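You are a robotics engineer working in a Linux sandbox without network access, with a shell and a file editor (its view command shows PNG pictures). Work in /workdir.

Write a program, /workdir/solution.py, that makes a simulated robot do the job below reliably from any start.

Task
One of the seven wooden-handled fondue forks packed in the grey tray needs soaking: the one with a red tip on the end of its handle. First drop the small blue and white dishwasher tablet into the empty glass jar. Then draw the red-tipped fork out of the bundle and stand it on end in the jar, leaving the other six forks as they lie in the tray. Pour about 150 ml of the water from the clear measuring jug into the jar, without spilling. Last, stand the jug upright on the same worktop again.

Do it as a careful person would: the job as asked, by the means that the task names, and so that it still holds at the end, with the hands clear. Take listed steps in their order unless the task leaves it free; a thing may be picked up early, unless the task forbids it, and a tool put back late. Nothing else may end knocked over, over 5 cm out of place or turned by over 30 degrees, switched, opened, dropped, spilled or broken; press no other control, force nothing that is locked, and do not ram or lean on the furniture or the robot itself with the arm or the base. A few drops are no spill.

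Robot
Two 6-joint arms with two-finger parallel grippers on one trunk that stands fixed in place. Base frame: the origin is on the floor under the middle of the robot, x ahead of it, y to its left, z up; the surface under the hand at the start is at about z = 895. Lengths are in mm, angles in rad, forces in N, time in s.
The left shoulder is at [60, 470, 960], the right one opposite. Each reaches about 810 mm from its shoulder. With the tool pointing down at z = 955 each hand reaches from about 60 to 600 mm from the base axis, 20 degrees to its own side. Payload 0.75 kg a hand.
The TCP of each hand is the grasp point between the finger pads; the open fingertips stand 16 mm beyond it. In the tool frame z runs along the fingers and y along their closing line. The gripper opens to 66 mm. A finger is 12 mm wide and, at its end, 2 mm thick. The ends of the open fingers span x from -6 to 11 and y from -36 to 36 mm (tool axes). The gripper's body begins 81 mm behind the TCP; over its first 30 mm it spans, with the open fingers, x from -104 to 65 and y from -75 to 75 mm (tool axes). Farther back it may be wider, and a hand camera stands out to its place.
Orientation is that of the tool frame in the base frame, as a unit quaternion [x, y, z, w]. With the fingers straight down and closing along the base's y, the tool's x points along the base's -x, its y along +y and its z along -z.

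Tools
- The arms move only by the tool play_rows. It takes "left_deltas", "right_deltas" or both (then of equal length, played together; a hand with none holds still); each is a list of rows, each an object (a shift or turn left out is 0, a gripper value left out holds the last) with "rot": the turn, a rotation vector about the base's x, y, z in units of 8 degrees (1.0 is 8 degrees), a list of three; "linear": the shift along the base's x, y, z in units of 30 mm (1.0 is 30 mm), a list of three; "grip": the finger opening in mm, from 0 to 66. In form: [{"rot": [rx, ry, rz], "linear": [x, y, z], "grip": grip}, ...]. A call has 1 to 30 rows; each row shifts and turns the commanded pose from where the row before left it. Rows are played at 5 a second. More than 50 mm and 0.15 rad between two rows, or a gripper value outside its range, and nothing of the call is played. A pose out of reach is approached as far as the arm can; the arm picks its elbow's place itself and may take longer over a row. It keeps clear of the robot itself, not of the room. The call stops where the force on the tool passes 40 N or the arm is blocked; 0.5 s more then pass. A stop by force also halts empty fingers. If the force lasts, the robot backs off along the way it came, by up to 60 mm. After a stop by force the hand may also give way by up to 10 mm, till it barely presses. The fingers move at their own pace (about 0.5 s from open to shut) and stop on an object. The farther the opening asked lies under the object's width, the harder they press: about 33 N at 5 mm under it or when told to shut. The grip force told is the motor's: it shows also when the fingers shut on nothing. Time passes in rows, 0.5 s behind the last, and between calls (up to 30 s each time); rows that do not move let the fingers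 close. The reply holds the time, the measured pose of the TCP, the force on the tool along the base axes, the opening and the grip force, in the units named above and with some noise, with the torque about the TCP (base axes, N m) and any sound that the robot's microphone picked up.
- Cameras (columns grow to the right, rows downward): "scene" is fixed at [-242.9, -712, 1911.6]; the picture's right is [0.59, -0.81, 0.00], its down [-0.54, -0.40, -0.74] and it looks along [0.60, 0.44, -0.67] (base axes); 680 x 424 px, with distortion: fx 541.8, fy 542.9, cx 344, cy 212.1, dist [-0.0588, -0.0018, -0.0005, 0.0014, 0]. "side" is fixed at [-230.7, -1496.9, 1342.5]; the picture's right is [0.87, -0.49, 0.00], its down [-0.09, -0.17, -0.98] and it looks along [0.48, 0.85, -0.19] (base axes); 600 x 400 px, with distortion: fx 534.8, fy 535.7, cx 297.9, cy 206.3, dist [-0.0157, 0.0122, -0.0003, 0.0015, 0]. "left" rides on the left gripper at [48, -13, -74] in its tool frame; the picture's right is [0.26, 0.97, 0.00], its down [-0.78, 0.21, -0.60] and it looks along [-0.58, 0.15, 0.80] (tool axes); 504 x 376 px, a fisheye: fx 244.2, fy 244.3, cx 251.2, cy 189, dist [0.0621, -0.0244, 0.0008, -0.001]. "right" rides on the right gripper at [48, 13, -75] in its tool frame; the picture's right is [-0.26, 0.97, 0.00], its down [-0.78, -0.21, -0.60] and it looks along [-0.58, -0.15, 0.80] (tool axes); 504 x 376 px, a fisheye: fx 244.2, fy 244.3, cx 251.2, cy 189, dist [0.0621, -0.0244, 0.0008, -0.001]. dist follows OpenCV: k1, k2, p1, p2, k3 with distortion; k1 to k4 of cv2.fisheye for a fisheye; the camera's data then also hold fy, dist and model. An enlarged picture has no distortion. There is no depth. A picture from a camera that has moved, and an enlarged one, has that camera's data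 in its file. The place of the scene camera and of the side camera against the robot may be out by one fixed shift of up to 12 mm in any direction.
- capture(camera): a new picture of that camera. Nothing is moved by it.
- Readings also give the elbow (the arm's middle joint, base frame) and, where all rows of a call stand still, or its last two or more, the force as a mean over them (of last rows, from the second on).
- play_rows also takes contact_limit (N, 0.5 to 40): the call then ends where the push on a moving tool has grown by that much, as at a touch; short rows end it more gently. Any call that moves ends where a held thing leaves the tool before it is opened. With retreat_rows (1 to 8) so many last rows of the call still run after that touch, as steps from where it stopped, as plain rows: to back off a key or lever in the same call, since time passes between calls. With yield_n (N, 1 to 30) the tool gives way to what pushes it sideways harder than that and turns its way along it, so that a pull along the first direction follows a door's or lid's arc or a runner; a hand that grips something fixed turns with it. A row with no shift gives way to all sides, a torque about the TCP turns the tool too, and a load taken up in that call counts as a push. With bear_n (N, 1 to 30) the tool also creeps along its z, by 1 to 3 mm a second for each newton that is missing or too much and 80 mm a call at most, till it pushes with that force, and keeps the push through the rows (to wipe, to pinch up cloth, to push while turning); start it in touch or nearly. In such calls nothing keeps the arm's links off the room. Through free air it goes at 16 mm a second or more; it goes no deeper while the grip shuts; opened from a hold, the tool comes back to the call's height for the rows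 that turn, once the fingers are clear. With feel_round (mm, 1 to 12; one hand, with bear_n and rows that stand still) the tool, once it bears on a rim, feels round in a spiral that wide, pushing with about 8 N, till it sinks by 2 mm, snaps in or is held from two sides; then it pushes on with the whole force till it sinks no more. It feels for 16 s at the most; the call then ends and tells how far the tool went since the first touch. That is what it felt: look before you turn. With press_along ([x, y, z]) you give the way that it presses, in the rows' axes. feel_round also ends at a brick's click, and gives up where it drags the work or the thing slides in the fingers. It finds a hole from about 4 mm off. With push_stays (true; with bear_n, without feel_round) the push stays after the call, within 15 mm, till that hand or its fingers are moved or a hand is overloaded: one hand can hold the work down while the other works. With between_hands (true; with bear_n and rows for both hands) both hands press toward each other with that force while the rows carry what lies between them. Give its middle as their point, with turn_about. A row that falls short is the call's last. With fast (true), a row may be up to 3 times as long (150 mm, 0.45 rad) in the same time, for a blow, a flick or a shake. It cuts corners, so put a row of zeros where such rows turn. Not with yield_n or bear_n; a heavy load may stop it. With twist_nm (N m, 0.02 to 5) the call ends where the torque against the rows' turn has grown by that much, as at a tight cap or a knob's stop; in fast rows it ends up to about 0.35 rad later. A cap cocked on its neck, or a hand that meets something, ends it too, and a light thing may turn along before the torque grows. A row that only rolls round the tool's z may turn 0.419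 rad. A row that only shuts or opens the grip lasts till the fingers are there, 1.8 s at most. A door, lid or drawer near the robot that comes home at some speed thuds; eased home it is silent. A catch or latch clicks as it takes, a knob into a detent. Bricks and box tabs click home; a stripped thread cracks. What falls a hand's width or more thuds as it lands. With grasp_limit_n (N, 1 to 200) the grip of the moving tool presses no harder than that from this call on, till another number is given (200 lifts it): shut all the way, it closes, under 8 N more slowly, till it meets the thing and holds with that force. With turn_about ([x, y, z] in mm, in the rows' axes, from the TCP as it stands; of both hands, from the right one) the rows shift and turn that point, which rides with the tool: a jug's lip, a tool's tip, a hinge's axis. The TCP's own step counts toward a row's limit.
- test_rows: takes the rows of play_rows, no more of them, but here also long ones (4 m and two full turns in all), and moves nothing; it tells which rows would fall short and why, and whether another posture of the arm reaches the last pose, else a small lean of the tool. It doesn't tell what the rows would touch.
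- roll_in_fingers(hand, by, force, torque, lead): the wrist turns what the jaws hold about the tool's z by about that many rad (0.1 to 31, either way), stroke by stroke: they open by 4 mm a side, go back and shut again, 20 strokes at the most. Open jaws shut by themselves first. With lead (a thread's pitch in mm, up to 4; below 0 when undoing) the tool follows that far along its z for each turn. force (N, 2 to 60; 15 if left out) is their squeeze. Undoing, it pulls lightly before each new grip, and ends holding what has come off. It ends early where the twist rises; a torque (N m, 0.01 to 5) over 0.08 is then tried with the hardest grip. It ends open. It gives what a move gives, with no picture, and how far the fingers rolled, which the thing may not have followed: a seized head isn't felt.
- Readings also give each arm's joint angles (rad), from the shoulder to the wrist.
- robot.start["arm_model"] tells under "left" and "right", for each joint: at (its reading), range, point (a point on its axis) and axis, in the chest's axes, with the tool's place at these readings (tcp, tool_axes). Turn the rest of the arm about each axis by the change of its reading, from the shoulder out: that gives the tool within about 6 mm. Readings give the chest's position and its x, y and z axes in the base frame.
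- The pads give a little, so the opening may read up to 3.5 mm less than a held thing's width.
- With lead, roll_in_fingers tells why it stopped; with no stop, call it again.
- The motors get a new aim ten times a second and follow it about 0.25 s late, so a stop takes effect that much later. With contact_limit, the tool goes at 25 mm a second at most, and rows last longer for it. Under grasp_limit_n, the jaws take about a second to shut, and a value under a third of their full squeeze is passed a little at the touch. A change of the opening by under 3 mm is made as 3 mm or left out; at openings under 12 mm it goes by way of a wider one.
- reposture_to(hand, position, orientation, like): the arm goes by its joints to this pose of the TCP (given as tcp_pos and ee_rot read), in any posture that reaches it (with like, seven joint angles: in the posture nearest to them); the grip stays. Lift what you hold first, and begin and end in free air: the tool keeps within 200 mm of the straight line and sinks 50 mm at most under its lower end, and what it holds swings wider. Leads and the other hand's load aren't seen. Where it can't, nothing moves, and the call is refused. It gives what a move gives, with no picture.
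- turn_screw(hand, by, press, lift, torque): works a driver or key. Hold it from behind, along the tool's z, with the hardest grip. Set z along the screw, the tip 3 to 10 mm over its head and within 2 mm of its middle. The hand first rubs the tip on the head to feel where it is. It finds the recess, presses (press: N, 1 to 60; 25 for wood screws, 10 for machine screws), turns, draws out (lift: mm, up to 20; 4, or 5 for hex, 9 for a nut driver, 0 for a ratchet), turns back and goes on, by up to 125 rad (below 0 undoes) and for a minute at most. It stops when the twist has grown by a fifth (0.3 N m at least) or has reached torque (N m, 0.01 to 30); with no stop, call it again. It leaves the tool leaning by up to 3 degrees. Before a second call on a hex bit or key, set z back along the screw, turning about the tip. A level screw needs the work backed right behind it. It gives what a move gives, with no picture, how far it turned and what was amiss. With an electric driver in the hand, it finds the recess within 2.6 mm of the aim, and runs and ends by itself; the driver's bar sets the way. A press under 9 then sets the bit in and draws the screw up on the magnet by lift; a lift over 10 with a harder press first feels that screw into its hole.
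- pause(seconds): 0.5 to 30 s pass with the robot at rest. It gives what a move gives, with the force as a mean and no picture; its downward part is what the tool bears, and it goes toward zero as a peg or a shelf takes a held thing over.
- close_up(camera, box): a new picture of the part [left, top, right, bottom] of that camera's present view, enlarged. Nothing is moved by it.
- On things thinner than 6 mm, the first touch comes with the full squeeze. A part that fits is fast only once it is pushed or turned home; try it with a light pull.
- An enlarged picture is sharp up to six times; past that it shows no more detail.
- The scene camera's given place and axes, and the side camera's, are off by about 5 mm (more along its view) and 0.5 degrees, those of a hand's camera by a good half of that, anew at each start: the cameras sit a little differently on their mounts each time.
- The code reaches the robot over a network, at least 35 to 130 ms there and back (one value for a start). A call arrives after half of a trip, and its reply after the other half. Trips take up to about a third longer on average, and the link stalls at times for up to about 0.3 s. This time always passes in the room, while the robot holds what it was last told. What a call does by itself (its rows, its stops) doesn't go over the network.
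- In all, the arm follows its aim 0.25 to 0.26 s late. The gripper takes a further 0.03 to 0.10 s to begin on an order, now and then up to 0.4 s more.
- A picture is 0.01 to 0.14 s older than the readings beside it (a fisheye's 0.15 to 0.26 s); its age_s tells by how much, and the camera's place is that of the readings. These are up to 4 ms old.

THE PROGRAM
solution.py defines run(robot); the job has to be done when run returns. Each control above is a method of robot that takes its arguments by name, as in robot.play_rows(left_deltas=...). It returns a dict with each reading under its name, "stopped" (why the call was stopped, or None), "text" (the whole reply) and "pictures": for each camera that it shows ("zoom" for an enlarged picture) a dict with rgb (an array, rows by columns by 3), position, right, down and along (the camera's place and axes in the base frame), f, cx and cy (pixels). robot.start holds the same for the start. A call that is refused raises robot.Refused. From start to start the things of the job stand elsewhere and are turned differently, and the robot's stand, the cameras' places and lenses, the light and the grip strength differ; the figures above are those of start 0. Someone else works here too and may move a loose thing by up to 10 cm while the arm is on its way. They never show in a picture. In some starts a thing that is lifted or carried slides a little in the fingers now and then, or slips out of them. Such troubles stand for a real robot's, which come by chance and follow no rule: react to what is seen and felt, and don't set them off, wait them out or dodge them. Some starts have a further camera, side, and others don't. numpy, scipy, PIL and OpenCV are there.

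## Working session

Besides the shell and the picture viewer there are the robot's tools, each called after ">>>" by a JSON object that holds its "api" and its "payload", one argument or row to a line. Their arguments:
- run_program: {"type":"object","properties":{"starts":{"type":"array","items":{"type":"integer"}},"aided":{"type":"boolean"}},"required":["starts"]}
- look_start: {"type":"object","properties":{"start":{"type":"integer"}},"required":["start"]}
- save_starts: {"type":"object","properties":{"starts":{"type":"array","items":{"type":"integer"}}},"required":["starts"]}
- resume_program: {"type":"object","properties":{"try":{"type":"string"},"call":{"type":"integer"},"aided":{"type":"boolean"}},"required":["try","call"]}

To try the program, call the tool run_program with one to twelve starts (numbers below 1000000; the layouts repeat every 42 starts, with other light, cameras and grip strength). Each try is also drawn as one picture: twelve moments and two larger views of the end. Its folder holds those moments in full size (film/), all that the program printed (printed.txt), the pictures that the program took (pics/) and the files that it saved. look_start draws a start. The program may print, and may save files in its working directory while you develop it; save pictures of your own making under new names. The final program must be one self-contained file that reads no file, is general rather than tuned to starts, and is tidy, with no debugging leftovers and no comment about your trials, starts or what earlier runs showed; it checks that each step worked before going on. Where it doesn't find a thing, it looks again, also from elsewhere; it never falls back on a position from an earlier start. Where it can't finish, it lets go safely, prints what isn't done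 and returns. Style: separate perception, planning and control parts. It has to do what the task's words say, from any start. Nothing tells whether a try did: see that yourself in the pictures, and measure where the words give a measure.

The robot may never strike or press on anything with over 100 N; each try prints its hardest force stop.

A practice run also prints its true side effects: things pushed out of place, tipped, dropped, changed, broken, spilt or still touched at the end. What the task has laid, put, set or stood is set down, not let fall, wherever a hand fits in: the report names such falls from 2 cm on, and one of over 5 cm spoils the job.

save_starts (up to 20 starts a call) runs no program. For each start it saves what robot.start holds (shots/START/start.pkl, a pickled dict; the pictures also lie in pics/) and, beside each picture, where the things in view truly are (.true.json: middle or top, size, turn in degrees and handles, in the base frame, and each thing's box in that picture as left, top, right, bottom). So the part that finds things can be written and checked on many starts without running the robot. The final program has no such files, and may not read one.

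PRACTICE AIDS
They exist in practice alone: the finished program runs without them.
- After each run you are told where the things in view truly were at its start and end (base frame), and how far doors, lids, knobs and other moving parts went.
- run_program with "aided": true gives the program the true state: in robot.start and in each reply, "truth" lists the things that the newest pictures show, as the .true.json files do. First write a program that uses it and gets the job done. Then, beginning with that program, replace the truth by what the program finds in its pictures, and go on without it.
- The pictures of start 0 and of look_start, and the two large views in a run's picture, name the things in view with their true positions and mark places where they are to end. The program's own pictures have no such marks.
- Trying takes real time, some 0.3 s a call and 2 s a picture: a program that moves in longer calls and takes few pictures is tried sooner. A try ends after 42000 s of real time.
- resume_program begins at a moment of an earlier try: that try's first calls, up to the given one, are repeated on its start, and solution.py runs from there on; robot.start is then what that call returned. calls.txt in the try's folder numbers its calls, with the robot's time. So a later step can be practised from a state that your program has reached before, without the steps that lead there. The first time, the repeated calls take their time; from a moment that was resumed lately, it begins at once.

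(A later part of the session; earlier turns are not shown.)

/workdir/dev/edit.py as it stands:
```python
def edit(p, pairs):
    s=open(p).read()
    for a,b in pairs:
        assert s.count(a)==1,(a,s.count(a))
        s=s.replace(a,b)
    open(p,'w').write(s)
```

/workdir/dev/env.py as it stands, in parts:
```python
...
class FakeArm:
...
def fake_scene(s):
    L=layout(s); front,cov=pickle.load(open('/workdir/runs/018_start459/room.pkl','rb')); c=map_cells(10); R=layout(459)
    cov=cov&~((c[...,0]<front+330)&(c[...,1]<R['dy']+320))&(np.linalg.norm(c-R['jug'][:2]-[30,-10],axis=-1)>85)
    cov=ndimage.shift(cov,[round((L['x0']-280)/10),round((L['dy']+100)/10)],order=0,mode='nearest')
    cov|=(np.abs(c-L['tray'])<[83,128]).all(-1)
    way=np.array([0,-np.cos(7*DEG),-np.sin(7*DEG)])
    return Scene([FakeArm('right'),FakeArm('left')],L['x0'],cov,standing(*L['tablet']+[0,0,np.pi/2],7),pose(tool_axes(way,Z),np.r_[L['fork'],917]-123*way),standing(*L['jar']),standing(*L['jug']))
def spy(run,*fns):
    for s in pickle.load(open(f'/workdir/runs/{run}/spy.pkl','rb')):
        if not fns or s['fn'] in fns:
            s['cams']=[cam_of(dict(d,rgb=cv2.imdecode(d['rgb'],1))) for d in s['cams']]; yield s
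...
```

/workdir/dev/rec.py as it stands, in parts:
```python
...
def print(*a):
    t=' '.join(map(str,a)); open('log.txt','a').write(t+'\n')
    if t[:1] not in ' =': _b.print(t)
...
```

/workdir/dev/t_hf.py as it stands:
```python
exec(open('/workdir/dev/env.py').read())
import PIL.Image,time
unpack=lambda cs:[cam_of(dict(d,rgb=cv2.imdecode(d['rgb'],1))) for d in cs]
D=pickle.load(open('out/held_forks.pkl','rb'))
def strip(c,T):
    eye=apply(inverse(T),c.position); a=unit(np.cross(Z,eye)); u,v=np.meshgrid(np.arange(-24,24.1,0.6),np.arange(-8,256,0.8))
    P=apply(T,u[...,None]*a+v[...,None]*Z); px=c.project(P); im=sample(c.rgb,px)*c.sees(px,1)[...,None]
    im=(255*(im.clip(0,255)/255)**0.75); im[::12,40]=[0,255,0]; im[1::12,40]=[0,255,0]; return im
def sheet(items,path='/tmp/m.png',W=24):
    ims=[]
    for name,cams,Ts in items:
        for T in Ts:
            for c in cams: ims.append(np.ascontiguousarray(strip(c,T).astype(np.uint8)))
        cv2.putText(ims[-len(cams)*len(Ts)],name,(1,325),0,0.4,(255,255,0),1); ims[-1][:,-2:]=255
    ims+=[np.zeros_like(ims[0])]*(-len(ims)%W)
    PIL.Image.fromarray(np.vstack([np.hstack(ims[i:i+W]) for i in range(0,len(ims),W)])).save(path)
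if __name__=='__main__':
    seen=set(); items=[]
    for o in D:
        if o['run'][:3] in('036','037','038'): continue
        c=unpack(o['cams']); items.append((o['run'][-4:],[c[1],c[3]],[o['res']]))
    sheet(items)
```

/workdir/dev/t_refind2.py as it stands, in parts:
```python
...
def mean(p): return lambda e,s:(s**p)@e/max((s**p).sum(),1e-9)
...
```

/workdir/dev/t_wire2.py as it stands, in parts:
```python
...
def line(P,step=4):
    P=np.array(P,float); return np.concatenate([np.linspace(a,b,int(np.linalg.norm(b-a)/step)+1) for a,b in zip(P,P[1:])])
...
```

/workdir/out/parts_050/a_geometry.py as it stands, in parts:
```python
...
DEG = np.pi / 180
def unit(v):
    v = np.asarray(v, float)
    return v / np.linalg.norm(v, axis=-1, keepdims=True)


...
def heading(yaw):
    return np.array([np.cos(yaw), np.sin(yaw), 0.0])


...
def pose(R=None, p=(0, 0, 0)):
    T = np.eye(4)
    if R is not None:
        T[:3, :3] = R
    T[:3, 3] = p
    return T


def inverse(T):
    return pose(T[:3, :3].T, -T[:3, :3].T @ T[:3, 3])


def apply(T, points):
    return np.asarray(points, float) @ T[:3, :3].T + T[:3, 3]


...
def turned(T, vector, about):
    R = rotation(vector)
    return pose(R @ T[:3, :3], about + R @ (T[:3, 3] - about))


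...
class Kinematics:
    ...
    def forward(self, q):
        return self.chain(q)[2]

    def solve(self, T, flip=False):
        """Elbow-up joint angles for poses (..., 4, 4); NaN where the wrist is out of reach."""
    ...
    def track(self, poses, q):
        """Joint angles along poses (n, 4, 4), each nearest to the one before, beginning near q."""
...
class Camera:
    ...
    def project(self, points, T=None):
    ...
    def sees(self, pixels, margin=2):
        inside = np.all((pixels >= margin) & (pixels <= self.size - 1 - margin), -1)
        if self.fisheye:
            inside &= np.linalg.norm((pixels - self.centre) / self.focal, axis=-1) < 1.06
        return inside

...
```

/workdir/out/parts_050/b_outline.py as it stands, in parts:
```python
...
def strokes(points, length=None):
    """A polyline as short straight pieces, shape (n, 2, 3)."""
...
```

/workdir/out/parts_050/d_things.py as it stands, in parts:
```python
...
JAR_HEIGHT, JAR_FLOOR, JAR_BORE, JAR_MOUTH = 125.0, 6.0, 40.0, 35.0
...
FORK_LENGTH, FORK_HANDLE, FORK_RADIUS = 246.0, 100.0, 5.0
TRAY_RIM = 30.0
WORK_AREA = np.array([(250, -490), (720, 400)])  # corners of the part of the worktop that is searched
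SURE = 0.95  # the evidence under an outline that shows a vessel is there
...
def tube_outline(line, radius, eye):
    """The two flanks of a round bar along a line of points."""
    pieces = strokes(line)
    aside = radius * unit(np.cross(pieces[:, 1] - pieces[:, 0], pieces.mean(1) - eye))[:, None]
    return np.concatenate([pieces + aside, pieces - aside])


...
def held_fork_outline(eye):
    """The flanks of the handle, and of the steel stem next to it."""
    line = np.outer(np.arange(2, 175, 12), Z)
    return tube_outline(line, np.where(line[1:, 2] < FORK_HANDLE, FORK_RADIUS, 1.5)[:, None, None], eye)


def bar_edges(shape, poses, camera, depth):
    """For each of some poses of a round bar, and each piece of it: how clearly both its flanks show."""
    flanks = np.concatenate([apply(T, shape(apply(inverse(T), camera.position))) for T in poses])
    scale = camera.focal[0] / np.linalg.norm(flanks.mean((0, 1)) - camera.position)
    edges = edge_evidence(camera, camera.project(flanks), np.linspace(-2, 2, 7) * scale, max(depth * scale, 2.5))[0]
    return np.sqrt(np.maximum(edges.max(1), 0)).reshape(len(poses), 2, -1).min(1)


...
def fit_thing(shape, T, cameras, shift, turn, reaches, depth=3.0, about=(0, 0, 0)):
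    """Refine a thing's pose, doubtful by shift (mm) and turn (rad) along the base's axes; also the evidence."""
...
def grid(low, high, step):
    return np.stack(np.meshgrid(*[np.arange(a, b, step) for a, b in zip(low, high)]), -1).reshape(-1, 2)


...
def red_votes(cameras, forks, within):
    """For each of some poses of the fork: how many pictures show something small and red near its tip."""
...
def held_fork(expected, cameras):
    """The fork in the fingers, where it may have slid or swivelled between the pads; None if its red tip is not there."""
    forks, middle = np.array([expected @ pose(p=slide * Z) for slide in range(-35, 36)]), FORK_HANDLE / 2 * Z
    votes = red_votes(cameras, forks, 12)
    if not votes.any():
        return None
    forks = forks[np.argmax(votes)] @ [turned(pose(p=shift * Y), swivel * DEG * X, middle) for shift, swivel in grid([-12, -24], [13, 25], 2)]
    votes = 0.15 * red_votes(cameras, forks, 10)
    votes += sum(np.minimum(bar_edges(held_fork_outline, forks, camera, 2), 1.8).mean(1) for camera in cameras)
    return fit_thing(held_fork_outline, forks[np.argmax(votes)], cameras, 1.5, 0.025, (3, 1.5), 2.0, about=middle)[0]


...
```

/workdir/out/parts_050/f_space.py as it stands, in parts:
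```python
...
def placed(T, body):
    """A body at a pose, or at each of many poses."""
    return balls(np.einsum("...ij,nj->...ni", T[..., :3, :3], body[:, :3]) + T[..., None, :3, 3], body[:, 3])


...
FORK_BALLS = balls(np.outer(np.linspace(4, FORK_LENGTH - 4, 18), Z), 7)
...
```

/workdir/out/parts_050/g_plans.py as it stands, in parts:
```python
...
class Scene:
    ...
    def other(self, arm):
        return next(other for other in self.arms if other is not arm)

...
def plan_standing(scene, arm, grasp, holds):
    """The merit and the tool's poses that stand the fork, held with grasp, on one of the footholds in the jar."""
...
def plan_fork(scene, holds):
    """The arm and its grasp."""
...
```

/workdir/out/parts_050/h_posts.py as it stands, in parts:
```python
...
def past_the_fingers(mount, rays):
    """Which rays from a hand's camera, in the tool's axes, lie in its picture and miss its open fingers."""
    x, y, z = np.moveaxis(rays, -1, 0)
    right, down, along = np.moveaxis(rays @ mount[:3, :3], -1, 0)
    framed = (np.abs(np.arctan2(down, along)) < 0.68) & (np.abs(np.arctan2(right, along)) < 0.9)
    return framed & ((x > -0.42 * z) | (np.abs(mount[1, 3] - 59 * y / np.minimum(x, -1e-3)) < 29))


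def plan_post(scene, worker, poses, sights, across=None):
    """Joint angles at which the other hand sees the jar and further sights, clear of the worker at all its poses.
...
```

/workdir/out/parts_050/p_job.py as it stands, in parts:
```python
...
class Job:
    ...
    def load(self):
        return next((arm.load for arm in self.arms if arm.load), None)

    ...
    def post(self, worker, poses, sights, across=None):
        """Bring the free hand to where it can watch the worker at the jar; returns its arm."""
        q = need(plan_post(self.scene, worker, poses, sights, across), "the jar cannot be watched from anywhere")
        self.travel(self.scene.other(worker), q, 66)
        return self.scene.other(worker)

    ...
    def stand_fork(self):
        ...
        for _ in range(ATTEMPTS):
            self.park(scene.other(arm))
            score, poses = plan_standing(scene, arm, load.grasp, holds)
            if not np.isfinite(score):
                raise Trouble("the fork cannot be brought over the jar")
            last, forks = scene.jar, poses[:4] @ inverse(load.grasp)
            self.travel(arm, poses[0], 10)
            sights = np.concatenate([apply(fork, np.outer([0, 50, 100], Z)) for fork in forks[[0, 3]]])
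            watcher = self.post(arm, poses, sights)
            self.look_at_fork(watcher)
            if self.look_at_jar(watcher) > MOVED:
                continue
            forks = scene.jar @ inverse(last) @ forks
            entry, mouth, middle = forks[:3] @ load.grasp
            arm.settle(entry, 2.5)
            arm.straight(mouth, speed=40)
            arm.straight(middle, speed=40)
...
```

```bash
cd /workdir && export OMP_NUM_THREADS=1 && cat > dev/t_hf2.py <<'E'
exec(open('/workdir/dev/t_hf.py').read().split("if __name__")[0])
import time
def dataset():
    out=[(o['run'],o['args'][0] if 'args' in o else o['exp'],unpack(o['cams']),o['res']) for o in D if o['run'][:3] not in('036','037','038')]
    for d in sorted(glob.glob('/workdir/runs/05*')):
        run=d.split('/')[-1]; last=-99
        for s in spy(run,'held_fork'):
            if s['i']-last>30: out.append((run,s['args'][0],s['cams'],s['res']))
            last=s['i']
    return out
def rel(e,T):
    if T is None: return None
    M=inverse(e)@T
    return 'slide %5.1f shift %5.1f swivel %5.1f side %4.1f'%(M[2,3],apply(M,50*Z)[1],np.arcsin(M[1,2])/DEG,np.arcsin(M[0,2])/DEG)
if __name__=='__main__':
    for run,e,cams,res in dataset():
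        eye=unit(apply(inverse(e),cams[-1].position)*[1,1,0])
        t=time.time(); T=held_fork(e,cams)
        print(run,'off-plane %2.0f'%(np.arcsin(abs(eye[0]))/DEG),rel(e,T),'%.1fs'%(time.time()-t),flush=True)
E
python3 -c "
import pickle;D=pickle.load(open('out/held_forks.pkl','rb'));print(len(D),D[0].keys())"; python3 dev/t_hf2.py
```

```text
49 dict_keys(['run', 'i', 'exp', 'res', 'cams', 'more', 'jar'])
032_start1055 off-plane 29 slide   0.2 shift  -2.4 swivel   0.7 side  0.0 0.6s
034_start1104 off-plane 60 slide  -3.0 shift  -0.6 swivel   0.5 side  0.8 0.5s
034_start1107 off-plane 77 slide  -3.0 shift  -4.5 swivel  -3.5 side -0.3 0.5s
034_start1110 off-plane 78 slide   2.0 shift  -0.7 swivel   0.7 side -0.6 0.5s
035_start1052 off-plane 60 slide   2.0 shift  -1.3 swivel   0.3 side  0.0 0.5s
035_start1054 off-plane 60 slide  -1.0 shift  -0.1 swivel  -0.2 side  0.1 0.5s
035_start1056 off-plane 72 slide  -2.9 shift  -3.3 swivel   0.8 side -0.2 0.5s
035_start1059 off-plane 46 slide   0.9 shift  -3.8 swivel  -0.6 side -0.2 0.6s
035_start1063 off-plane 89 slide  -1.9 shift   1.0 swivel  -2.4 side -0.0 0.5s
035_start1068 off-plane 71 slide   1.0 shift  -1.5 swivel   0.7 side -0.7 0.6s
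039_start1064 off-plane 76 slide   1.0 shift  -1.7 swivel   0.2 side  0.3 0.5s
039_start1066 off-plane 74 slide  -1.0 shift  -1.9 swivel  -0.6 side -0.5 0.6s
039_start1067 off-plane 87 slide  -4.0 shift  -1.8 swivel  -0.2 side -0.7 0.5s
039_start1069 off-plane 76 slide  -3.0 shift  -0.6 swivel  -0.1 side -0.0 0.5s
039_start1070 off-plane 75 slide   2.1 shift  -1.1 swivel   0.9 side -0.1 0.5s
039_start1152 off-plane 71 slide  -1.0 shift  -2.3 swivel   0.6 side -0.5 0.6s
040_start1071 off-plane 76 slide   2.0 shift  -0.8 swivel   0.3 side -0.2 0.5s
040_start1072 off-plane 77 slide   0.0 shift  -1.0 swivel  -0.2 side -0.0 0.5s
040_start1073 off-plane 89 slide   1.0 shift  -0.5 swivel  -0.3 side  0.2 0.5s
040_start1074 off-plane 45 slide  -0.0 shift   1.3 swivel  -0.6 side -0.7 0.6s
040_start1153 off-plane 61 slide   1.1 shift  -1.6 swivel   1.8 side -0.5 0.5s
041_start1076 off-plane 46 slide   4.0 shift  -2.4 swivel   0.6 side -0.2 0.5s
041_start1077 off-plane 65 slide  -3.0 shift   0.1 swivel   0.1 side -0.6 0.5s
041_start1078 off-plane 76 slide   2.0 shift   0.7 swivel  -0.9 side -0.4 0.5s
041_start1079 off-plane 77 slide  -1.0 shift  -1.9 swivel   0.9 side  0.2 0.5s
041_start1080 off-plane 72 slide   1.0 shift  -2.1 swivel  -0.3 side -0.9 0.5s
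041_start1081 off-plane 61 slide  -0.0 shift   1.0 swivel  -0.3 side -0.7 0.5s
042_start1082 off-plane 76 slide  -1.0 shift  -2.6 swivel  -0.8 side  0.2 0.5s
042_start1083 off-plane 61 slide   0.1 shift  -1.1 swivel  -3.6 side  0.1 0.5s
042_start1084 off-plane 76 slide  -3.0 shift  -0.2 swivel   0.0 side  0.3 0.5s
042_start1085 off-plane 59 slide  -2.0 shift  -5.0 swivel  -0.6 side  0.1 0.5s
042_start1159 off-plane 60 slide   3.0 shift  -0.9 swivel  -1.2 side  0.5 0.5s
042_start1163 off-plane 76 slide  -1.0 shift   0.3 swivel  -0.2 side  0.2 0.6s
047_start1086 off-plane 62 slide   2.0 shift  -0.5 swivel  -0.2 side -0.2 0.5s
047_start1087 off-plane 76 slide   3.0 shift   0.7 swivel   0.1 side -0.1 0.5s
047_start1088 off-plane 77 slide  -1.0 shift  -1.0 swivel  -3.0 side -0.0 0.5s
047_start1089 off-plane 14 slide   2.0 shift  -2.5 swivel   1.5 side -0.6 0.6s
047_start1090 off-plane 65 slide   1.0 shift   0.2 swivel   0.6 side -0.1 0.5s
047_start1166 off-plane 76 slide  -1.1 shift  -6.5 swivel  -0.7 side  2.0 0.5s
049_start1091 off-plane 31 slide   1.2 shift  -4.7 swivel   1.8 side -0.9 0.5s
049_start1093 off-plane 89 slide   1.8 shift  -5.0 swivel  -2.4 side  1.4 0.5s
049_start1093 off-plane 74 slide   1.0 shift   0.6 swivel  -0.5 side -0.2 0.5s
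049_start1111 off-plane 61 slide  -0.0 shift  -2.0 swivel   0.2 side -0.2 0.5s
049_start1174 off-plane 60 slide  -1.1 shift  -2.6 swivel  -3.5 side -0.3 0.5s
049_start1194 off-plane 89 slide  -3.1 shift   3.2 swivel   0.7 side -0.8 0.5s
049_start1201 off-plane 45 slide  -4.1 shift  -2.4 swivel   0.0 side  0.2 0.5s
050_start1135 off-plane 76 slide  -0.0 shift  -0.9 swivel   0.7 side -0.0 0.5s
050_start1220 off-plane 30 slide  -0.1 shift  -3.3 swivel  -0.0 side -0.3 0.5s
050_start1225 off-plane 28 slide   2.1 shift  -0.9 swivel   2.1 side  0.0 0.5s
050_start1236 off-plane 87 slide   1.0 shift  -1.2 swivel  -0.5 side  0.1 0.5s
050_start1241 off-plane  1 slide   3.6 shift  -7.5 swivel -23.0 side  0.0 0.5s
050_start1241 off-plane 75 slide   0.1 shift   0.9 swivel   4.8 side  0.5 0.5s
050_start1257 off-plane 45 slide   2.0 shift  -3.9 swivel   0.9 side -0.3 0.5s
```

```bash
cd /workdir && export OMP_NUM_THREADS=1 && cat > /tmp/h1.py <<'E'
exec(open('/workdir/dev/t_hf2.py').read().split("if __name__")[0])
def hf(expected,cameras,prior):
    forks, middle = np.array([expected @ pose(p=slide * Z) for slide in range(-35, 36)]), FORK_HANDLE / 2 * Z
    votes = red_votes(cameras, forks, 12)
    if not votes.any(): return None
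    moves=grid([-12, -24], [13, 25], 2)
    forks = forks[np.argmax(votes)] @ [turned(pose(p=shift * Y), swivel * DEG * X, middle) for shift, swivel in moves]
    votes = 0.15 * red_votes(cameras, forks, 10) - np.abs(moves).sum(1)*prior
    spots=np.outer(np.arange(8,170,12),Z)
    for camera in cameras:
        seen=camera.sees(camera.project(apply(forks[len(forks)//2],spots)),4)
        if seen.any(): votes += (np.minimum(bar_edges(held_fork_outline, forks, camera, 2), 1.8)*seen).mean(1)
    return fit_thing(held_fork_outline, forks[np.argmax(votes)], cameras, 1.5, 0.025, (3, 1.5), 2.0, about=middle)[0]
rows=[]
for run,e,cams,res in dataset():
    full=held_fork(e,cams); ref=e if (run=='050_start1241' and abs((inverse(e)@full)[1,2])>0.3) else full
    err=lambda T: np.nan if T is None else np.linalg.norm(apply(T,246*Z)-apply(ref,246*Z))
    r=[err(e),err(held_fork(e,cams[:2])),err(hf(e,cams[:2],0.0)),err(hf(e,cams[:2],0.02)),err(full),err(hf(e,cams,0)),err(hf(e,cams,0.02))]
    rows.append(r)
    if max(r[3:])>10: print(run,np.round(r),flush=True)
rows=np.array(rows); print(np.nanmedian(rows,0),np.nanmax(rows,0),(rows>20).sum(0))
E
python3 /tmp/h1.py
```

```text
Traceback (most recent call last):
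  File "/tmp/h1.py", line 1, in <module>
    exec(open('/workdir/dev/t_hf2.py').read().split("if __name__")[0])
    ~~~~^^^^^^^^^^^^^^^^^^^^^^^^^^^^^^^^^^^^^^^^^^^^^^^^^^^^^^^^^^^^^^
  File "<string>", line 1
    exec(open('/workdir/dev/t_hf.py').read().split("
                                                   ^
SyntaxError: unterminated string literal (detected at line 1)
```

```bash
cd /workdir && export OMP_NUM_THREADS=1 && sed -i '1s/.*/exec(open("\/workdir\/dev\/t_hf2.py").read().rsplit("if __name__",1)[0])/' /tmp/h1.py && python3 /tmp/h1.py
```

```text
034_start1107 [17. 71. 20. 18.  0.  0.  0.]
035_start1063 [ 8. 17. 17. 10.  0.  0.  0.]
042_start1083 [13. 58. 35. 11.  0.  1.  1.]
047_start1088 [11. 31. 11. 11.  0.  0.  0.]
047_start1166 [10.  8.  8. 11.  0.  0.  0.]
049_start1093 [14. 33.  2. 10.  0.  0.  0.]
049_start1174 [15. 76. 11. 11.  0.  0.  0.]
050_start1241 [ 0. 92.  4.  4. 86.  8.  8.]
050_start1241 [ 17. 113.  31.  18.   0.   0.   0.]
[ 3.59 59.7  11.72  4.41  0.    0.    0.  ] [ 17.4  113.16  56.33  18.34  85.61   9.5    8.41] [ 0 39 17  0  1  0  0]
```

```bash
cd /workdir && export OMP_NUM_THREADS=1 && cat > /tmp/e1.py <<'E'
import sys; sys.path.insert(0,'/workdir/dev')
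from edit import edit
edit('parts/d_things.py',[
('''    line = np.outer(np.arange(2, 175, 12), Z)
    return tube_outline(line, np.where(line[1:, 2] < FORK_HANDLE, FORK_RADIUS, 1.5)[:, None, None], eye)
''','''    return tube_outline(FORK_LINE, np.where(FORK_LINE[1:, 2] < FORK_HANDLE, FORK_RADIUS, 1.5)[:, None, None], eye)
'''),
('TRAY_RIM = 30.0\n','FORK_LINE = np.outer(np.arange(2, 175, 12), Z)\nTRAY_RIM = 30.0\n'),
('''    forks = forks[np.argmax(votes)] @ [turned(pose(p=shift * Y), swivel * DEG * X, middle) for shift, swivel in grid([-12, -24], [13, 25], 2)]
    votes = 0.15 * red_votes(cameras, forks, 10)
    votes += sum(np.minimum(bar_edges(held_fork_outline, forks, camera, 2), 1.8).mean(1) for camera in cameras)
''','''    slid, moves = forks[np.argmax(votes)], grid([-12, -24], [13, 25], 2)
    forks = slid @ [turned(pose(p=shift * Y), swivel * DEG * X, middle) for shift, swivel in moves]
    votes = 0.15 * red_votes(cameras, forks, 10) - 0.02 * np.abs(moves).sum(1)
    for camera in cameras:
        framed = camera.sees(camera.project(apply(slid, strokes(FORK_LINE).mean(1))), 4)
        votes += (np.minimum(bar_edges(held_fork_outline, forks, camera, 2), 1.8) * framed).mean(1)
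'''),
])
edit('parts/p_job.py',[
('watcher = self.post(arm, poses, sights)','watcher = self.post(arm, poses, sights, np.arctan2(poses[0][1, 2], poses[0][0, 2]))'),
])
E
python3 /tmp/e1.py; cat > dev/t_post.py <<'E'
exec(open('/workdir/dev/env.py').read())
FakeArm.joints_along=lambda s,p:s.kinematics.track(np.array(p),s.q); FakeArm.opening=9
for s in (map(int,sys.argv[1:]) if sys.argv[1:] else range(42)):
    sc=fake_scene(s); rng=np.random.default_rng(s); sc.tablet_in_jar=np.r_[rng.uniform(-14,14,2),0]
    holds=[(0,(JAR_FLOOR+3)*Z-24*heading(rng.uniform(0,6.3))) for _ in range(2)]
    p=plan_fork(sc,holds)
    if p is None: print(s,'nofork'); continue
    arm,grasp=p; poses=plan_standing(sc,arm,grasp,holds)[1]; arm.q=arm.kinematics.solve(poses[0]); arm.held=placed(inverse(grasp),FORK_BALLS)
    forks=poses[:4]@inverse(grasp); sights=np.concatenate([apply(f,np.outer([0,50,100],Z)) for f in forks[[0,3]]]); out=[]
    for across in (None,np.arctan2(poses[0][1,2],poses[0][0,2])):
        q=plan_post(sc,arm,poses,sights,across); w=sc.other(arm); C=w.kinematics.forward(q)@w.mount
        eye=unit(apply(inverse(forks[0]),C[:3,3])*[1,1,0]); T=w.kinematics.forward(q)
        vis=past_the_fingers(w.mount,unit(sights-C[:3,3])@T[:3,:3])
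        out.append('off %2.0f dist %3.0f seen %d'%(np.arcsin(abs(eye[0]))/DEG,np.linalg.norm(C[:3,3]-apply(sc.jar,80*Z)),vis.sum()))
    print(s,arm.side,' | '.join(out),flush=True)
E
time python3 dev/t_post.py
```

```text
0 right off 60 dist 310 seen 5 | off 90 dist 310 seen 5
1 right off 42 dist 310 seen 5 | off 86 dist 310 seen 5
2 right off 15 dist 310 seen 5 | off 90 dist 310 seen 5
3 left off 64 dist 390 seen 6 | off 78 dist 390 seen 6
4 left off 30 dist 310 seen 3 | off 60 dist 310 seen 5
5 right off 75 dist 310 seen 5 | off 90 dist 310 seen 5
6 right off 75 dist 310 seen 5 | off 90 dist 310 seen 5
7 right off 71 dist 310 seen 5 | off 86 dist 310 seen 5
8 left off 45 dist 390 seen 6 | off 45 dist 390 seen 6
9 left off 60 dist 310 seen 5 | off 75 dist 310 seen 6
10 right off 88 dist 310 seen 5 | off 88 dist 310 seen 5
11 left off 90 dist 310 seen 5 | off 90 dist 310 seen 5
12 right off 15 dist 310 seen 5 | off 90 dist 310 seen 5
13 left off 77 dist 310 seen 5 | off 88 dist 390 seen 6
14 right off 90 dist 310 seen 5 | off 90 dist 310 seen 5
15 right off 87 dist 310 seen 5 | off 87 dist 310 seen 5
16 right off 58 dist 310 seen 5 | off 87 dist 310 seen 5
17 right off 75 dist 310 seen 5 | off 90 dist 310 seen 5
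18 left off 57 dist 310 seen 5 | off 71 dist 310 seen 5
19 left off 45 dist 310 seen 5 | off 60 dist 310 seen 6
20 right off 90 dist 310 seen 5 | off 90 dist 310 seen 5
21 right off 45 dist 310 seen 5 | off 75 dist 310 seen 5
22 right off 75 dist 310 seen 5 | off 90 dist 310 seen 5
23 right off 45 dist 310 seen 5 | off 90 dist 310 seen 5
24 left off 60 dist 310 seen 5 | off 90 dist 390 seen 4
25 right off 60 dist 390 seen 6 | off 75 dist 390 seen 6
26 right off 90 dist 310 seen 5 | off 90 dist 310 seen 5
27 right off 58 dist 310 seen 5 | off 87 dist 310 seen 5
28 left off 75 dist 390 seen 6 | off 75 dist 390 seen 6
29 left off 45 dist 310 seen 5 | off 75 dist 390 seen 4
30 right off 28 dist 310 seen 5 | off 86 dist 310 seen 5
31 left off 45 dist 390 seen 6 | off 60 dist 390 seen 6
32 left off 45 dist 390 seen 6 | off 75 dist 390 seen 6
33 left off 75 dist 310 seen 5 | off 75 dist 310 seen 5
34 right off 75 dist 310 seen 5 | off 90 dist 310 seen 5
35 left off 75 dist 310 seen 5 | off 75 dist 310 seen 5
36 left off 60 dist 390 seen 6 | off 60 dist 390 seen 6
37 left off 75 dist 390 seen 6 | off 75 dist 390 seen 6
38 right off 13 dist 310 seen 5 | off 86 dist 310 seen 5
39 right off 75 dist 310 seen 5 | off 90 dist 390 seen 6
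40 left off 64 dist 390 seen 6 | off 64 dist 390 seen 6
41 left off 45 dist 390 seen 6 | off 75 dist 310 seen 4
real	0m7.243s
user	0m6.696s
sys	0m0.513s
```

```bash
cd /workdir && sed -n '1,/^class Camera/p' parts/a_geometry.py; sed -n '/^class Kinematics/,$p' parts/a_geometry.py; cat parts/f_space.py
```

```text
import copy
from collections import Counter, defaultdict, namedtuple
from itertools import product

import cv2
import numpy as np
from scipy import ndimage, optimize
from scipy.sparse import csgraph
from scipy.spatial.transform import Rotation

# ======================================================================================
# Geometry: poses are 4 x 4 matrices, lengths mm, angles rad
# ======================================================================================

X, Y, Z = np.eye(3)
DEG = np.pi / 180


def unit(v):
    v = np.asarray(v, float)
    return v / np.linalg.norm(v, axis=-1, keepdims=True)


def wrap(a):
    return (a + np.pi) % (2 * np.pi) - np.pi


def heading(yaw):
    return np.array([np.cos(yaw), np.sin(yaw), 0.0])


def rotation(vector):
    return cv2.Rodrigues(np.asarray(vector, float).reshape(3, 1))[0]


def rotvec(R):
    return Rotation.from_matrix(R).as_rotvec()


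def pose(R=None, p=(0, 0, 0)):
    T = np.eye(4)
    if R is not None:
        T[:3, :3] = R
    T[:3, 3] = p
    return T


def inverse(T):
    return pose(T[:3, :3].T, -T[:3, :3].T @ T[:3, 3])


def apply(T, points):
    return np.asarray(points, float) @ T[:3, :3].T + T[:3, 3]


def shifted(T, shift):
    return pose(T[:3, :3], T[:3, 3] + shift)


def turned(T, vector, about):
    R = rotation(vector)
    return pose(R @ T[:3, :3], about + R @ (T[:3, 3] - about))


def nudged(T, six):
    """T shifted by six[:3] and turned about its own origin by six[3:], in the outer axes."""
    return pose(rotation(six[3:]) @ T[:3, :3], T[:3, 3] + six[:3])


def difference(A, B):
    """The six numbers that nudge B into A."""
    return np.r_[A[:3, 3] - B[:3, 3], rotvec(A[:3, :3] @ B[:3, :3].T)]


def askew(A, B):
    """The angle between two poses."""
    return np.linalg.norm(difference(A, B)[3:])


def apart(A, B):
    return np.linalg.norm(A[:3, 3] - B[:3, 3])


def between(A, B, t):
    return nudged(A, t * difference(B, A))


def tool_axes(along, closing):
    """The tool's rotation with its fingers along one direction and closing near another."""
    z = unit(along)
    y = unit(closing - (closing @ z) * z)
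    return np.column_stack([np.cross(y, z), y, z])


def tool_facing(yaw, lean):
    """Fingers down and leaning out towards yaw, with the camera looking that way."""
    return tool_axes(np.sin(lean) * heading(yaw) - np.cos(lean) * Z, heading(yaw + np.pi / 2))


class Kinematics:
    """One arm: waist, shoulder, elbow and a spherical wrist, measured off the robot's arm model."""

    def __init__(self, model, chest):
        used = [0, 1, 3, 4, 5, 6]
        point = np.array(model["point"])[used] + chest
        axis = np.array(model["axis"])[used]
        at = np.array(model["at"])[used]
        self.sign = np.array([1, 0, 0, 1, 0, 1]) * np.sign(axis[0, 2]) + np.array([0, 1, 1, 0, 1, 0])
        self.low, self.high = np.array(model["range"])[used].T
        self.shoulder = point[1]
        upper, fore = point[2] - point[1], point[4] - point[2]
        self.upper, self.fore = np.linalg.norm(upper), np.linalg.norm(fore)
        self.hand = np.linalg.norm(np.array(model["tcp"]) + chest - point[4])
        out = heading(at[0] * self.sign[0])
        self.upper_zero = np.arctan2(upper @ out, upper[2]) - at[1]
        self.fore_zero = np.arctan2(fore @ out, fore[2]) - at[1] - at[2]

    def from_reading(self, angles):
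        return np.array(angles, float)[[0, 1, 3, 4, 5, 6]] * self.sign

    @staticmethod
    def about(axis, angle):
        c, s = np.cos(angle), np.sin(angle)
        R = np.zeros(np.shape(angle) + (3, 3))
        i, j = (axis + 1) % 3, (axis + 2) % 3
        R[..., axis, axis], R[..., i, i], R[..., j, j], R[..., i, j], R[..., j, i] = 1, c, c, -s, s
        return R

    def chain(self, q):
        """Elbow, wrist, tool pose and joint axes for joint angles of shape (..., 6)."""
        q = np.asarray(q, float)
        waist = self.about(2, q[..., 0])
        upper = waist @ self.about(1, q[..., 1] + self.upper_zero)
        fore = waist @ self.about(1, q[..., 1] + q[..., 2] + self.fore_zero)
        rolled = fore @ self.about(2, q[..., 3])
        R = rolled @ self.about(1, q[..., 4]) @ self.about(2, q[..., 5])
        elbow = self.shoulder + self.upper * upper[..., 2]
        wrist = elbow + self.fore * fore[..., 2]
        T = np.zeros(q.shape[:-1] + (4, 4))
        T[..., :3, :3], T[..., :3, 3], T[..., 3, 3] = R, wrist + self.hand * R[..., 2], 1
        axes = np.stack([waist[..., 2], waist[..., 1], waist[..., 1], fore[..., 2], rolled[..., 1], R[..., 2]], -2)
        return elbow, wrist, T, axes

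    def forward(self, q):
        return self.chain(q)[2]

    def solve(self, T, flip=False):
        """Elbow-up joint angles for poses (..., 4, 4); NaN where the wrist is out of reach."""
        R = T[..., :3, :3]
        w = T[..., :3, 3] - self.hand * R[..., 2] - self.shoulder
        q = np.zeros(w.shape[:-1] + (6,))
        q[..., 0] = np.arctan2(w[..., 1], w[..., 0])
        d = np.linalg.norm(w, axis=-1)
        with np.errstate(invalid="ignore"):
            bend = np.arccos((d * d - self.upper ** 2 - self.fore ** 2) / (2 * self.upper * self.fore))
        lean = np.arccos(w[..., 2] / d) - np.arctan2(self.fore * np.sin(bend), self.upper + self.fore * np.cos(bend))
        q[..., 1] = lean - self.upper_zero
        q[..., 2] = lean + bend - self.fore_zero - q[..., 1]
        M = np.swapaxes(self.about(2, q[..., 0]) @ self.about(1, lean + bend), -1, -2) @ R
        s = -1 if flip else 1
        q[..., 3] = np.arctan2(s * M[..., 1, 2], s * M[..., 0, 2])
        q[..., 4] = s * np.arccos(np.clip(M[..., 2, 2], -1, 1))
        q[..., 5] = np.arctan2(s * M[..., 2, 1], -s * M[..., 2, 0])
        return q

    def track(self, poses, q):
        """Joint angles along poses (n, 4, 4), each nearest to the one before, beginning near q."""
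        both = np.stack([self.solve(poses), self.solve(poses, flip=True)], 1)
        path = []
        for pair in both:
            steps = wrap(pair - q)
            q = q + steps[np.argmin(np.abs(steps).sum(1))]
            path.append(q)

    def bend(self, q):
        """How far the elbow is from being straight."""
        return q[..., 2] + self.fore_zero - self.upper_zero

    def slack(self, q):
        """The least distance to a joint's end, in rad; negative where there is no solution."""
        room = np.minimum(q - self.low, self.high - q)
        room[..., 2] = np.minimum(room[..., 2], self.bend(q))
        return np.nan_to_num(room.min(-1), nan=-1.0)


NO_BALLS = np.zeros((0, 4))  # bodies are arrays of balls (x, y, z, radius)


def unhidden(eye, points, body):
    """Which points are seen from eye past a body."""
    ahead = unit(points - eye) @ (body[:, :3] - eye).T
    along = np.clip(ahead, 0, np.linalg.norm(points - eye, axis=1, keepdims=True))
    return np.all(((body[:, :3] - eye) ** 2).sum(1) - 2 * along * ahead + along ** 2 > body[:, 3] ** 2, 1)


class Camera:
class Kinematics:
    """One arm: waist, shoulder, elbow and a spherical wrist, measured off the robot's arm model."""

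    def __init__(self, model, chest):
        used = [0, 1, 3, 4, 5, 6]
        point = np.array(model["point"])[used] + chest
        axis = np.array(model["axis"])[used]
        at = np.array(model["at"])[used]
        self.sign = np.array([1, 0, 0, 1, 0, 1]) * np.sign(axis[0, 2]) + np.array([0, 1, 1, 0, 1, 0])
        self.low, self.high = np.array(model["range"])[used].T
        self.shoulder = point[1]
        upper, fore = point[2] - point[1], point[4] - point[2]
        self.upper, self.fore = np.linalg.norm(upper), np.linalg.norm(fore)
        self.hand = np.linalg.norm(np.array(model["tcp"]) + chest - point[4])
        out = heading(at[0] * self.sign[0])
        self.upper_zero = np.arctan2(upper @ out, upper[2]) - at[1]
        self.fore_zero = np.arctan2(fore @ out, fore[2]) - at[1] - at[2]

    def from_reading(self, angles):
        return np.array(angles, float)[[0, 1, 3, 4, 5, 6]] * self.sign

    @staticmethod
    def about(axis, angle):
        c, s = np.cos(angle), np.sin(angle)
        R = np.zeros(np.shape(angle) + (3, 3))
        i, j = (axis + 1) % 3, (axis + 2) % 3
        R[..., axis, axis], R[..., i, i], R[..., j, j], R[..., i, j], R[..., j, i] = 1, c, c, -s, s
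        return R

    def chain(self, q):
        """Elbow, wrist, tool pose and joint axes for joint angles of shape (..., 6)."""
        q = np.asarray(q, float)
        waist = self.about(2, q[..., 0])
        upper = waist @ self.about(1, q[..., 1] + self.upper_zero)
        fore = waist @ self.about(1, q[..., 1] + q[..., 2] + self.fore_zero)
        rolled = fore @ self.about(2, q[..., 3])
        R = rolled @ self.about(1, q[..., 4]) @ self.about(2, q[..., 5])
        elbow = self.shoulder + self.upper * upper[..., 2]
        wrist = elbow + self.fore * fore[..., 2]
        T = np.zeros(q.shape[:-1] + (4, 4))
        T[..., :3, :3], T[..., :3, 3], T[..., 3, 3] = R, wrist + self.hand * R[..., 2], 1
        axes = np.stack([waist[..., 2], waist[..., 1], waist[..., 1], fore[..., 2], rolled[..., 1], R[..., 2]], -2)
        return elbow, wrist, T, axes

    def forward(self, q):
        return self.chain(q)[2]

    def solve(self, T, flip=False):
        """Elbow-up joint angles for poses (..., 4, 4); NaN where the wrist is out of reach."""
        R = T[..., :3, :3]
        w = T[..., :3, 3] - self.hand * R[..., 2] - self.shoulder
        q = np.zeros(w.shape[:-1] + (6,))
        q[..., 0] = np.arctan2(w[..., 1], w[..., 0])
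        d = np.linalg.norm(w, axis=-1)
        with np.errstate(invalid="ignore"):
            bend = np.arccos((d * d - self.upper ** 2 - self.fore ** 2) / (2 * self.upper * self.fore))
        lean = np.arccos(w[..., 2] / d) - np.arctan2(self.fore * np.sin(bend), self.upper + self.fore * np.cos(bend))
        q[..., 1] = lean - self.upper_zero
        q[..., 2] = lean + bend - self.fore_zero - q[..., 1]
        M = np.swapaxes(self.about(2, q[..., 0]) @ self.about(1, lean + bend), -1, -2) @ R
        s = -1 if flip else 1
        q[..., 3] = np.arctan2(s * M[..., 1, 2], s * M[..., 0, 2])
        q[..., 4] = s * np.arccos(np.clip(M[..., 2, 2], -1, 1))
        q[..., 5] = np.arctan2(s * M[..., 2, 1], -s * M[..., 2, 0])
        return q

    def track(self, poses, q):
        """Joint angles along poses (n, 4, 4), each nearest to the one before, beginning near q."""
        both = np.stack([self.solve(poses), self.solve(poses, flip=True)], 1)
        path = []
        for pair in both:
            steps = wrap(pair - q)
            q = q + steps[np.argmin(np.abs(steps).sum(1))]
            path.append(q)

    def bend(self, q):
        """How far the elbow is from being straight."""
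        return q[..., 2] + self.fore_zero - self.upper_zero

    def slack(self, q):
        """The least distance to a joint's end, in rad; negative where there is no solution."""
        room = np.minimum(q - self.low, self.high - q)
        room[..., 2] = np.minimum(room[..., 2], self.bend(q))
        return np.nan_to_num(room.min(-1), nan=-1.0)


NO_BALLS = np.zeros((0, 4))  # bodies are arrays of balls (x, y, z, radius)


def unhidden(eye, points, body):
    """Which points are seen from eye past a body."""
    ahead = unit(points - eye) @ (body[:, :3] - eye).T
    along = np.clip(ahead, 0, np.linalg.norm(points - eye, axis=1, keepdims=True))
    return np.all(((body[:, :3] - eye) ** 2).sum(1) - 2 * along * ahead + along ** 2 > body[:, 3] ** 2, 1)


class Camera:
    """A picture with its lens, the pose of the camera that took it, and the parts of the robot that may hide things."""

    def __init__(self, shot, screens=NO_BALLS):
        self.screens = screens
        self.rgb = np.array(shot["rgb"], np.float32)
        axes = np.column_stack([shot["right"], shot["down"], shot["along"]])
        self.told = pose(Rotation.from_matrix(axes).as_matrix(), shot["position"])
        self.T = self.told.copy()
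        self.focal = np.array([shot["f"], shot.get("fy", shot["f"])], float)
        self.centre = np.array([shot["cx"], shot["cy"]], float)
        self.fisheye = shot.get("model") == "fisheye"
        self.dist = np.array(shot.get("dist", np.zeros(5)), float)
        self.size = np.array(self.rgb.shape[1::-1])

    @property
    def position(self):
        return self.T[:3, 3]

    def _bend(self, theta):
        t, k = theta * theta, self.dist
        return theta * (1 + t * (k[0] + t * (k[1] + t * (k[2] + t * k[3]))))

    def _distort(self, xy):
        x, y = xy[..., 0], xy[..., 1]
        k1, k2, p1, p2, k3 = self.dist
        r = np.minimum(x * x + y * y, 1.5)
        g = 1 + r * (k1 + r * (k2 + r * k3))
        return np.stack([x * g + 2 * p1 * x * y + p2 * (r + 2 * x * x), y * g + p1 * (r + 2 * y * y) + 2 * p2 * x * y], -1)

    def project(self, points, T=None):
        T = self.T if T is None else T
        c = (np.asarray(points, float) - T[:3, 3]) @ T[:3, :3]
        if self.fisheye:
            r = np.maximum(np.hypot(c[..., 0], c[..., 1]), 1e-9)
            xy = c[..., :2] * (self._bend(np.minimum(np.arctan2(r, c[..., 2]), 1.45)) / r)[..., None]
        else:
            xy = self._distort(c[..., :2] / np.maximum(c[..., 2:], 1e-3))
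        return xy * self.focal + self.centre

    def own_rays(self, pixels):
        """Unit rays through pixels, in the camera's axes."""
        seen = (np.asarray(pixels, float) - self.centre) / self.focal
        if self.fisheye:
            r = np.maximum(np.linalg.norm(seen, axis=-1, keepdims=True), 1e-9)
            theta = r.copy()
            for _ in range(6):
                theta += r - self._bend(theta)
            return np.concatenate([seen / r * np.sin(theta), np.cos(theta)], -1)
        xy = seen.copy()
        for _ in range(6):
            xy += seen - self._distort(xy)
        return unit(np.concatenate([xy, np.ones_like(xy[..., :1])], -1))

    def rays(self, pixels):
        return self.own_rays(pixels) @ self.T[:3, :3].T

    def on_level(self, pixels, z):
        d = self.rays(pixels)
        return self.position + d * ((z - self.position[2]) / np.minimum(d[..., 2], -1e-3))[..., None]

    def sees(self, pixels, margin=2):
        inside = np.all((pixels >= margin) & (pixels <= self.size - 1 - margin), -1)
        if self.fisheye:
            inside &= np.linalg.norm((pixels - self.centre) / self.focal, axis=-1) < 1.06
        return inside

    def shows(self, points):
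        """Which points lie in the picture and are not behind the robot."""
        return self.sees(self.project(points), 4) & unhidden(self.position, points, self.screens)


# ======================================================================================
# Planning: the free space, and ways through it
# ======================================================================================

LOW = 45.0  # nothing that lies on the front of the worktop stands higher
FINGER_BALLS = np.array([(3.5, 1, 11, 5.5), (4.5, 2.5, 1, 7.5), (5, 4, -11, 10), (6, 5.5, -26, 14), (8, 7, -44, 19)])
HAND_BALLS = np.array([(0, -58, -84, 23), (0, -20, -84, 26), (0, 20, -84, 26), (0, 58, -84, 23),
                       (-84, 0, -114, 30), (-45, 0, -125, 18), (0, 0, -118, 32), (0, 0, -162, 38)], float)


def balls(points, radius):
    points = np.asarray(points, float)
    return np.concatenate([points, np.broadcast_to(radius, points.shape[:-1])[..., None]], -1)


def placed(T, body):
    """A body at a pose, or at each of many poses."""
    return balls(np.einsum("...ij,nj->...ni", T[..., :3, :3], body[:, :3]) + T[..., None, :3, 3], body[:, 3])


def gaps(body, other):
    """The least distance between two bodies."""
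    a, b = body[..., :3], other[..., :3]
    squares = (a * a).sum(-1)[..., :, None] + (b * b).sum(-1)[..., None, :] - 2 * a @ np.swapaxes(b, -1, -2)
    return (np.sqrt(np.maximum(squares, 0)) - body[..., :, None, 3] - other[..., None, :, 3]).min((-1, -2), initial=np.inf)


TABLET_BALLS = balls([(-7, 0, 0), (7, 0, 0)], 16)
FORK_BALLS = balls(np.outer(np.linspace(4, FORK_LENGTH - 4, 18), Z), 7)
HANDLE_BALLS = balls(JUG_HANDLE, 9)
JUG_BALLS = np.concatenate([balls(ring(r, z, np.arange(8) * np.pi / 4), 16) for r, z in
                            ((30, 14), (32, 52), (33, 90), (35, 127))] + [HANDLE_BALLS, balls([(51, 0, 135)], 8)])


class Figure:
    """An arm as balls, with its fingers at some opening (None leaves them out) and with what it holds."""

    def __init__(self, arm, opening, held=NO_BALLS):
        self.kinematics = arm.kinematics
        camera = balls([apply(arm.mount, [0, 0, -8])], 17)
        fingers = [] if opening is None else [(FINGER_BALLS + [0, opening / 2, 0, 0]) * [1, side, 1, 1] for side in (-1, 1)]
        self.hand = np.concatenate([HAND_BALLS, camera, *fingers, held])

    def at(self, q):
        """The links and the hand at joint angles (n, 6)."""
        elbow, wrist, T, _ = self.kinematics.chain(q)
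        joints = np.stack([np.broadcast_to(self.kinematics.shoulder, elbow.shape), elbow, wrist], -2)
        shares = np.array([(1, 0, 0), (0.7, 0.3, 0), (0.35, 0.65, 0), (0, 1, 0), (0, 0.8, 0.2), (0, 0.6, 0.4),
                           (0, 0.4, 0.6), (0, 0.2, 0.8), (0, 0, 1)])
        return balls(shares @ joints, np.array([75, 50, 50, 50, 38, 36, 40, 36, 38])), placed(T, self.hand)

    def whole(self, q):
        return np.concatenate(self.at(np.atleast_2d(q)), 1).reshape(-1, 4)


def ease(kinematics, q):
    """1 in a comfortable posture, down to 0 at a joint's end, a straight wrist or a stretched elbow."""
    measures = [(kinematics.slack(q) - 0.04) / 0.25, (q[..., 4] - 0.2) / 0.35, (kinematics.bend(q) - 0.4) / 0.5]
    return np.nan_to_num(np.minimum(np.min(measures, 0), 1), nan=-1.0)


class Room:
    """What stands still: the wall, the cupboards over the worktop, and whatever hides the worktop's back half."""

    CELL, TALL = 10, 260.0
    BACK_HALF, CUPBOARDS, WALL = 310, 230, 600  # from the worktop's front edge
    CUPBOARD_FOOT = 1375.0

    def __init__(self, front, covered):
        self.front, self.covered = front, covered
        back = map_cells(self.CELL)[..., 0] > front + self.BACK_HALF
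        self.to_tall = ndimage.distance_transform_edt(~(covered & back)) * self.CELL - self.CELL
        self.to_covered = ndimage.distance_transform_edt(~covered) * self.CELL - self.CELL

    def _lookup(self, layer, points):
        cells = (points[..., :2] - MAP_FROM + 0.5) / self.CELL - 0.5
        return ndimage.map_coordinates(layer, np.moveaxis(cells, -1, 0), order=1, mode="nearest")

    def bare_around(self, points):
        return self._lookup(self.to_covered, np.asarray(points, float))

    def covered_near(self, centre, radius):
        """What lies on the worktop round a place, as balls."""
        cells = map_cells(self.CELL)[::2, ::2][self.covered[::2, ::2]]
        return balls(on_top(cells[np.linalg.norm(cells - centre[:2], axis=1) < radius], 15), 17)

    def distance(self, points):
        x, z = points[..., 0] - self.front, points[..., 2]
        return np.min([beside_or_over(self._lookup(self.to_tall, points), z - TOP - self.TALL),
                       beside_or_over(self.CUPBOARDS - x, self.CUPBOARD_FOOT - z), self.WALL - x], 0)


def beside_or_over(beside, over):
    """The distance from a block, given how far a point lies beside it and over it."""
    return np.hypot(np.maximum(beside, 0), np.maximum(over, 0)) + np.minimum(np.maximum(beside, over), 0)


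def shortest_way(points, passable):
    """The indices of points on the way from the first to the second, trying legs only as they are needed; or None."""
    lengths, passed = np.linalg.norm(points[:, None] - points, axis=-1) + 60, set()
    for _ in range(250):
        before = csgraph.dijkstra(lengths, indices=0, return_predecessors=True)[1]
        if before[1] < 0:
            break
        way = [1]
        while way[0]:
            way.insert(0, before[way[0]])
        for a, b in zip(way, way[1:]):
            if (a, b) not in passed and not passable(a, b):
                lengths[a, b] = lengths[b, a] = np.inf
                break
            passed.add((a, b))
        else:
            return way
    return None


class Space:
    """Where a figure may go among the room, upright vessels (pose, radius, height) and other bodies."""

    def __init__(self, figure, room, vessels=(), bodies=(), low=False):
        self.figure, self.room, self.vessels, self.low = figure, room, vessels, low
        self.bodies = np.concatenate([NO_BALLS, *bodies])
        self.heavy = False  # under a heavy load, a stretched elbow is shunned like an obstacle: its friction would stop the arm

    def clearance(self, q):
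        """How far the figure is from touching anything, at joint angles (n, 6); -1 in a bad posture."""
        if len(q) > 200:
            return np.concatenate([self.clearance(part) for part in np.array_split(q, len(q) // 100)])
        result = np.full(len(q), -1.0)
        good = ease(self.figure.kinematics, q) > 0
        links, hand = self.figure.at(q[good])
        body = np.concatenate([links[:, 2:], hand], 1)
        points, height = body[..., :3], body[..., 2] - TOP
        distances = [self.room.distance(points)]
        if self.low:
            distances.append(beside_or_over(self.room.bare_around(points), height - LOW))
            distances.append(height + 20)
        else:
            distances.append(height - LOW)
        for T, radius, top in self.vessels:
            distances.append(beside_or_over(np.linalg.norm(points[..., :2] - T[:2, 3], axis=-1) - radius, height - top))
        result[good] = np.min([(np.min(distances, 0) - body[..., 3]).min(1), gaps(body, self.bodies),
                               gaps(hand, links[:, :7]) + 20], 0)
        return np.fmin(result, 150 * (self.figure.kinematics.bend(q) - 0.4)) if self.heavy else result

    def route(self, start, goal, low, high, scale, joints=lambda states: states):
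        """A short way between two states by way of others between low and high, as joint angles; or None.

        scale turns a state's numbers into something like mm; joints gives the joint angles of states.
        """
        def leg(a, b):
            return joints(np.linspace(a, b, int(np.abs((b - a) * scale).max() / 12) + 2))

        def passable(a, b, margin):
            """Whether a leg keeps the margin, or draws away from things where it has an end nearer to them."""
            q = leg(a, b)
            room, ahead = self.clearance(q), np.linspace(0, 0.1 * np.linalg.norm((b - a) * scale), len(q))
            least = np.minimum(np.minimum(room[0] + ahead, room[-1] + ahead[::-1]) - 2, margin)
            return np.all(room >= least) and np.abs(np.diff(q, axis=0)).max() < 0.25

        chance = np.random.default_rng(0)
        nearby = np.linspace(start, goal, 200) + chance.normal(size=(200, len(start))) * 110 / scale
        others = np.vstack([np.clip(nearby, low, high), chance.uniform(low, high, (500, len(start)))])
        room = self.clearance(joints(others))
        for margin in (35, 22, 12):
            states = np.vstack([start, goal, others[room > margin + 5][:160]])
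            way = shortest_way(states * scale, lambda a, b: passable(states[a], states[b], margin))
            if way is None:
                continue
            way = states[way]
            for share in (0.6, 0.4, 0.4, 0.2, 0.2, 0.1):  # pull the way tight
                for k in range(1, len(way) - 1):
                    state = way[k] + share * ((way[k - 1] + way[k + 1]) / 2 - way[k])
                    if self.clearance(joints(state[None]))[0] > margin and all(passable(state, way[j], margin) for j in (k - 1, k + 1)):
                        way[k] = state
            return np.concatenate([leg(a, b) for a, b in zip(way, way[1:])])
        return None

    def joint_route(self, start, goal):
        kinematics = self.figure.kinematics
        low, high = np.minimum(start, goal) - 0.6, np.maximum(start, goal) + 0.6
        low, high = np.maximum(low, kinematics.low), np.minimum(high, kinematics.high)
        return self.route(start, goal, low, high, np.array([450, 450, 350, 170, 200, 110]))
```

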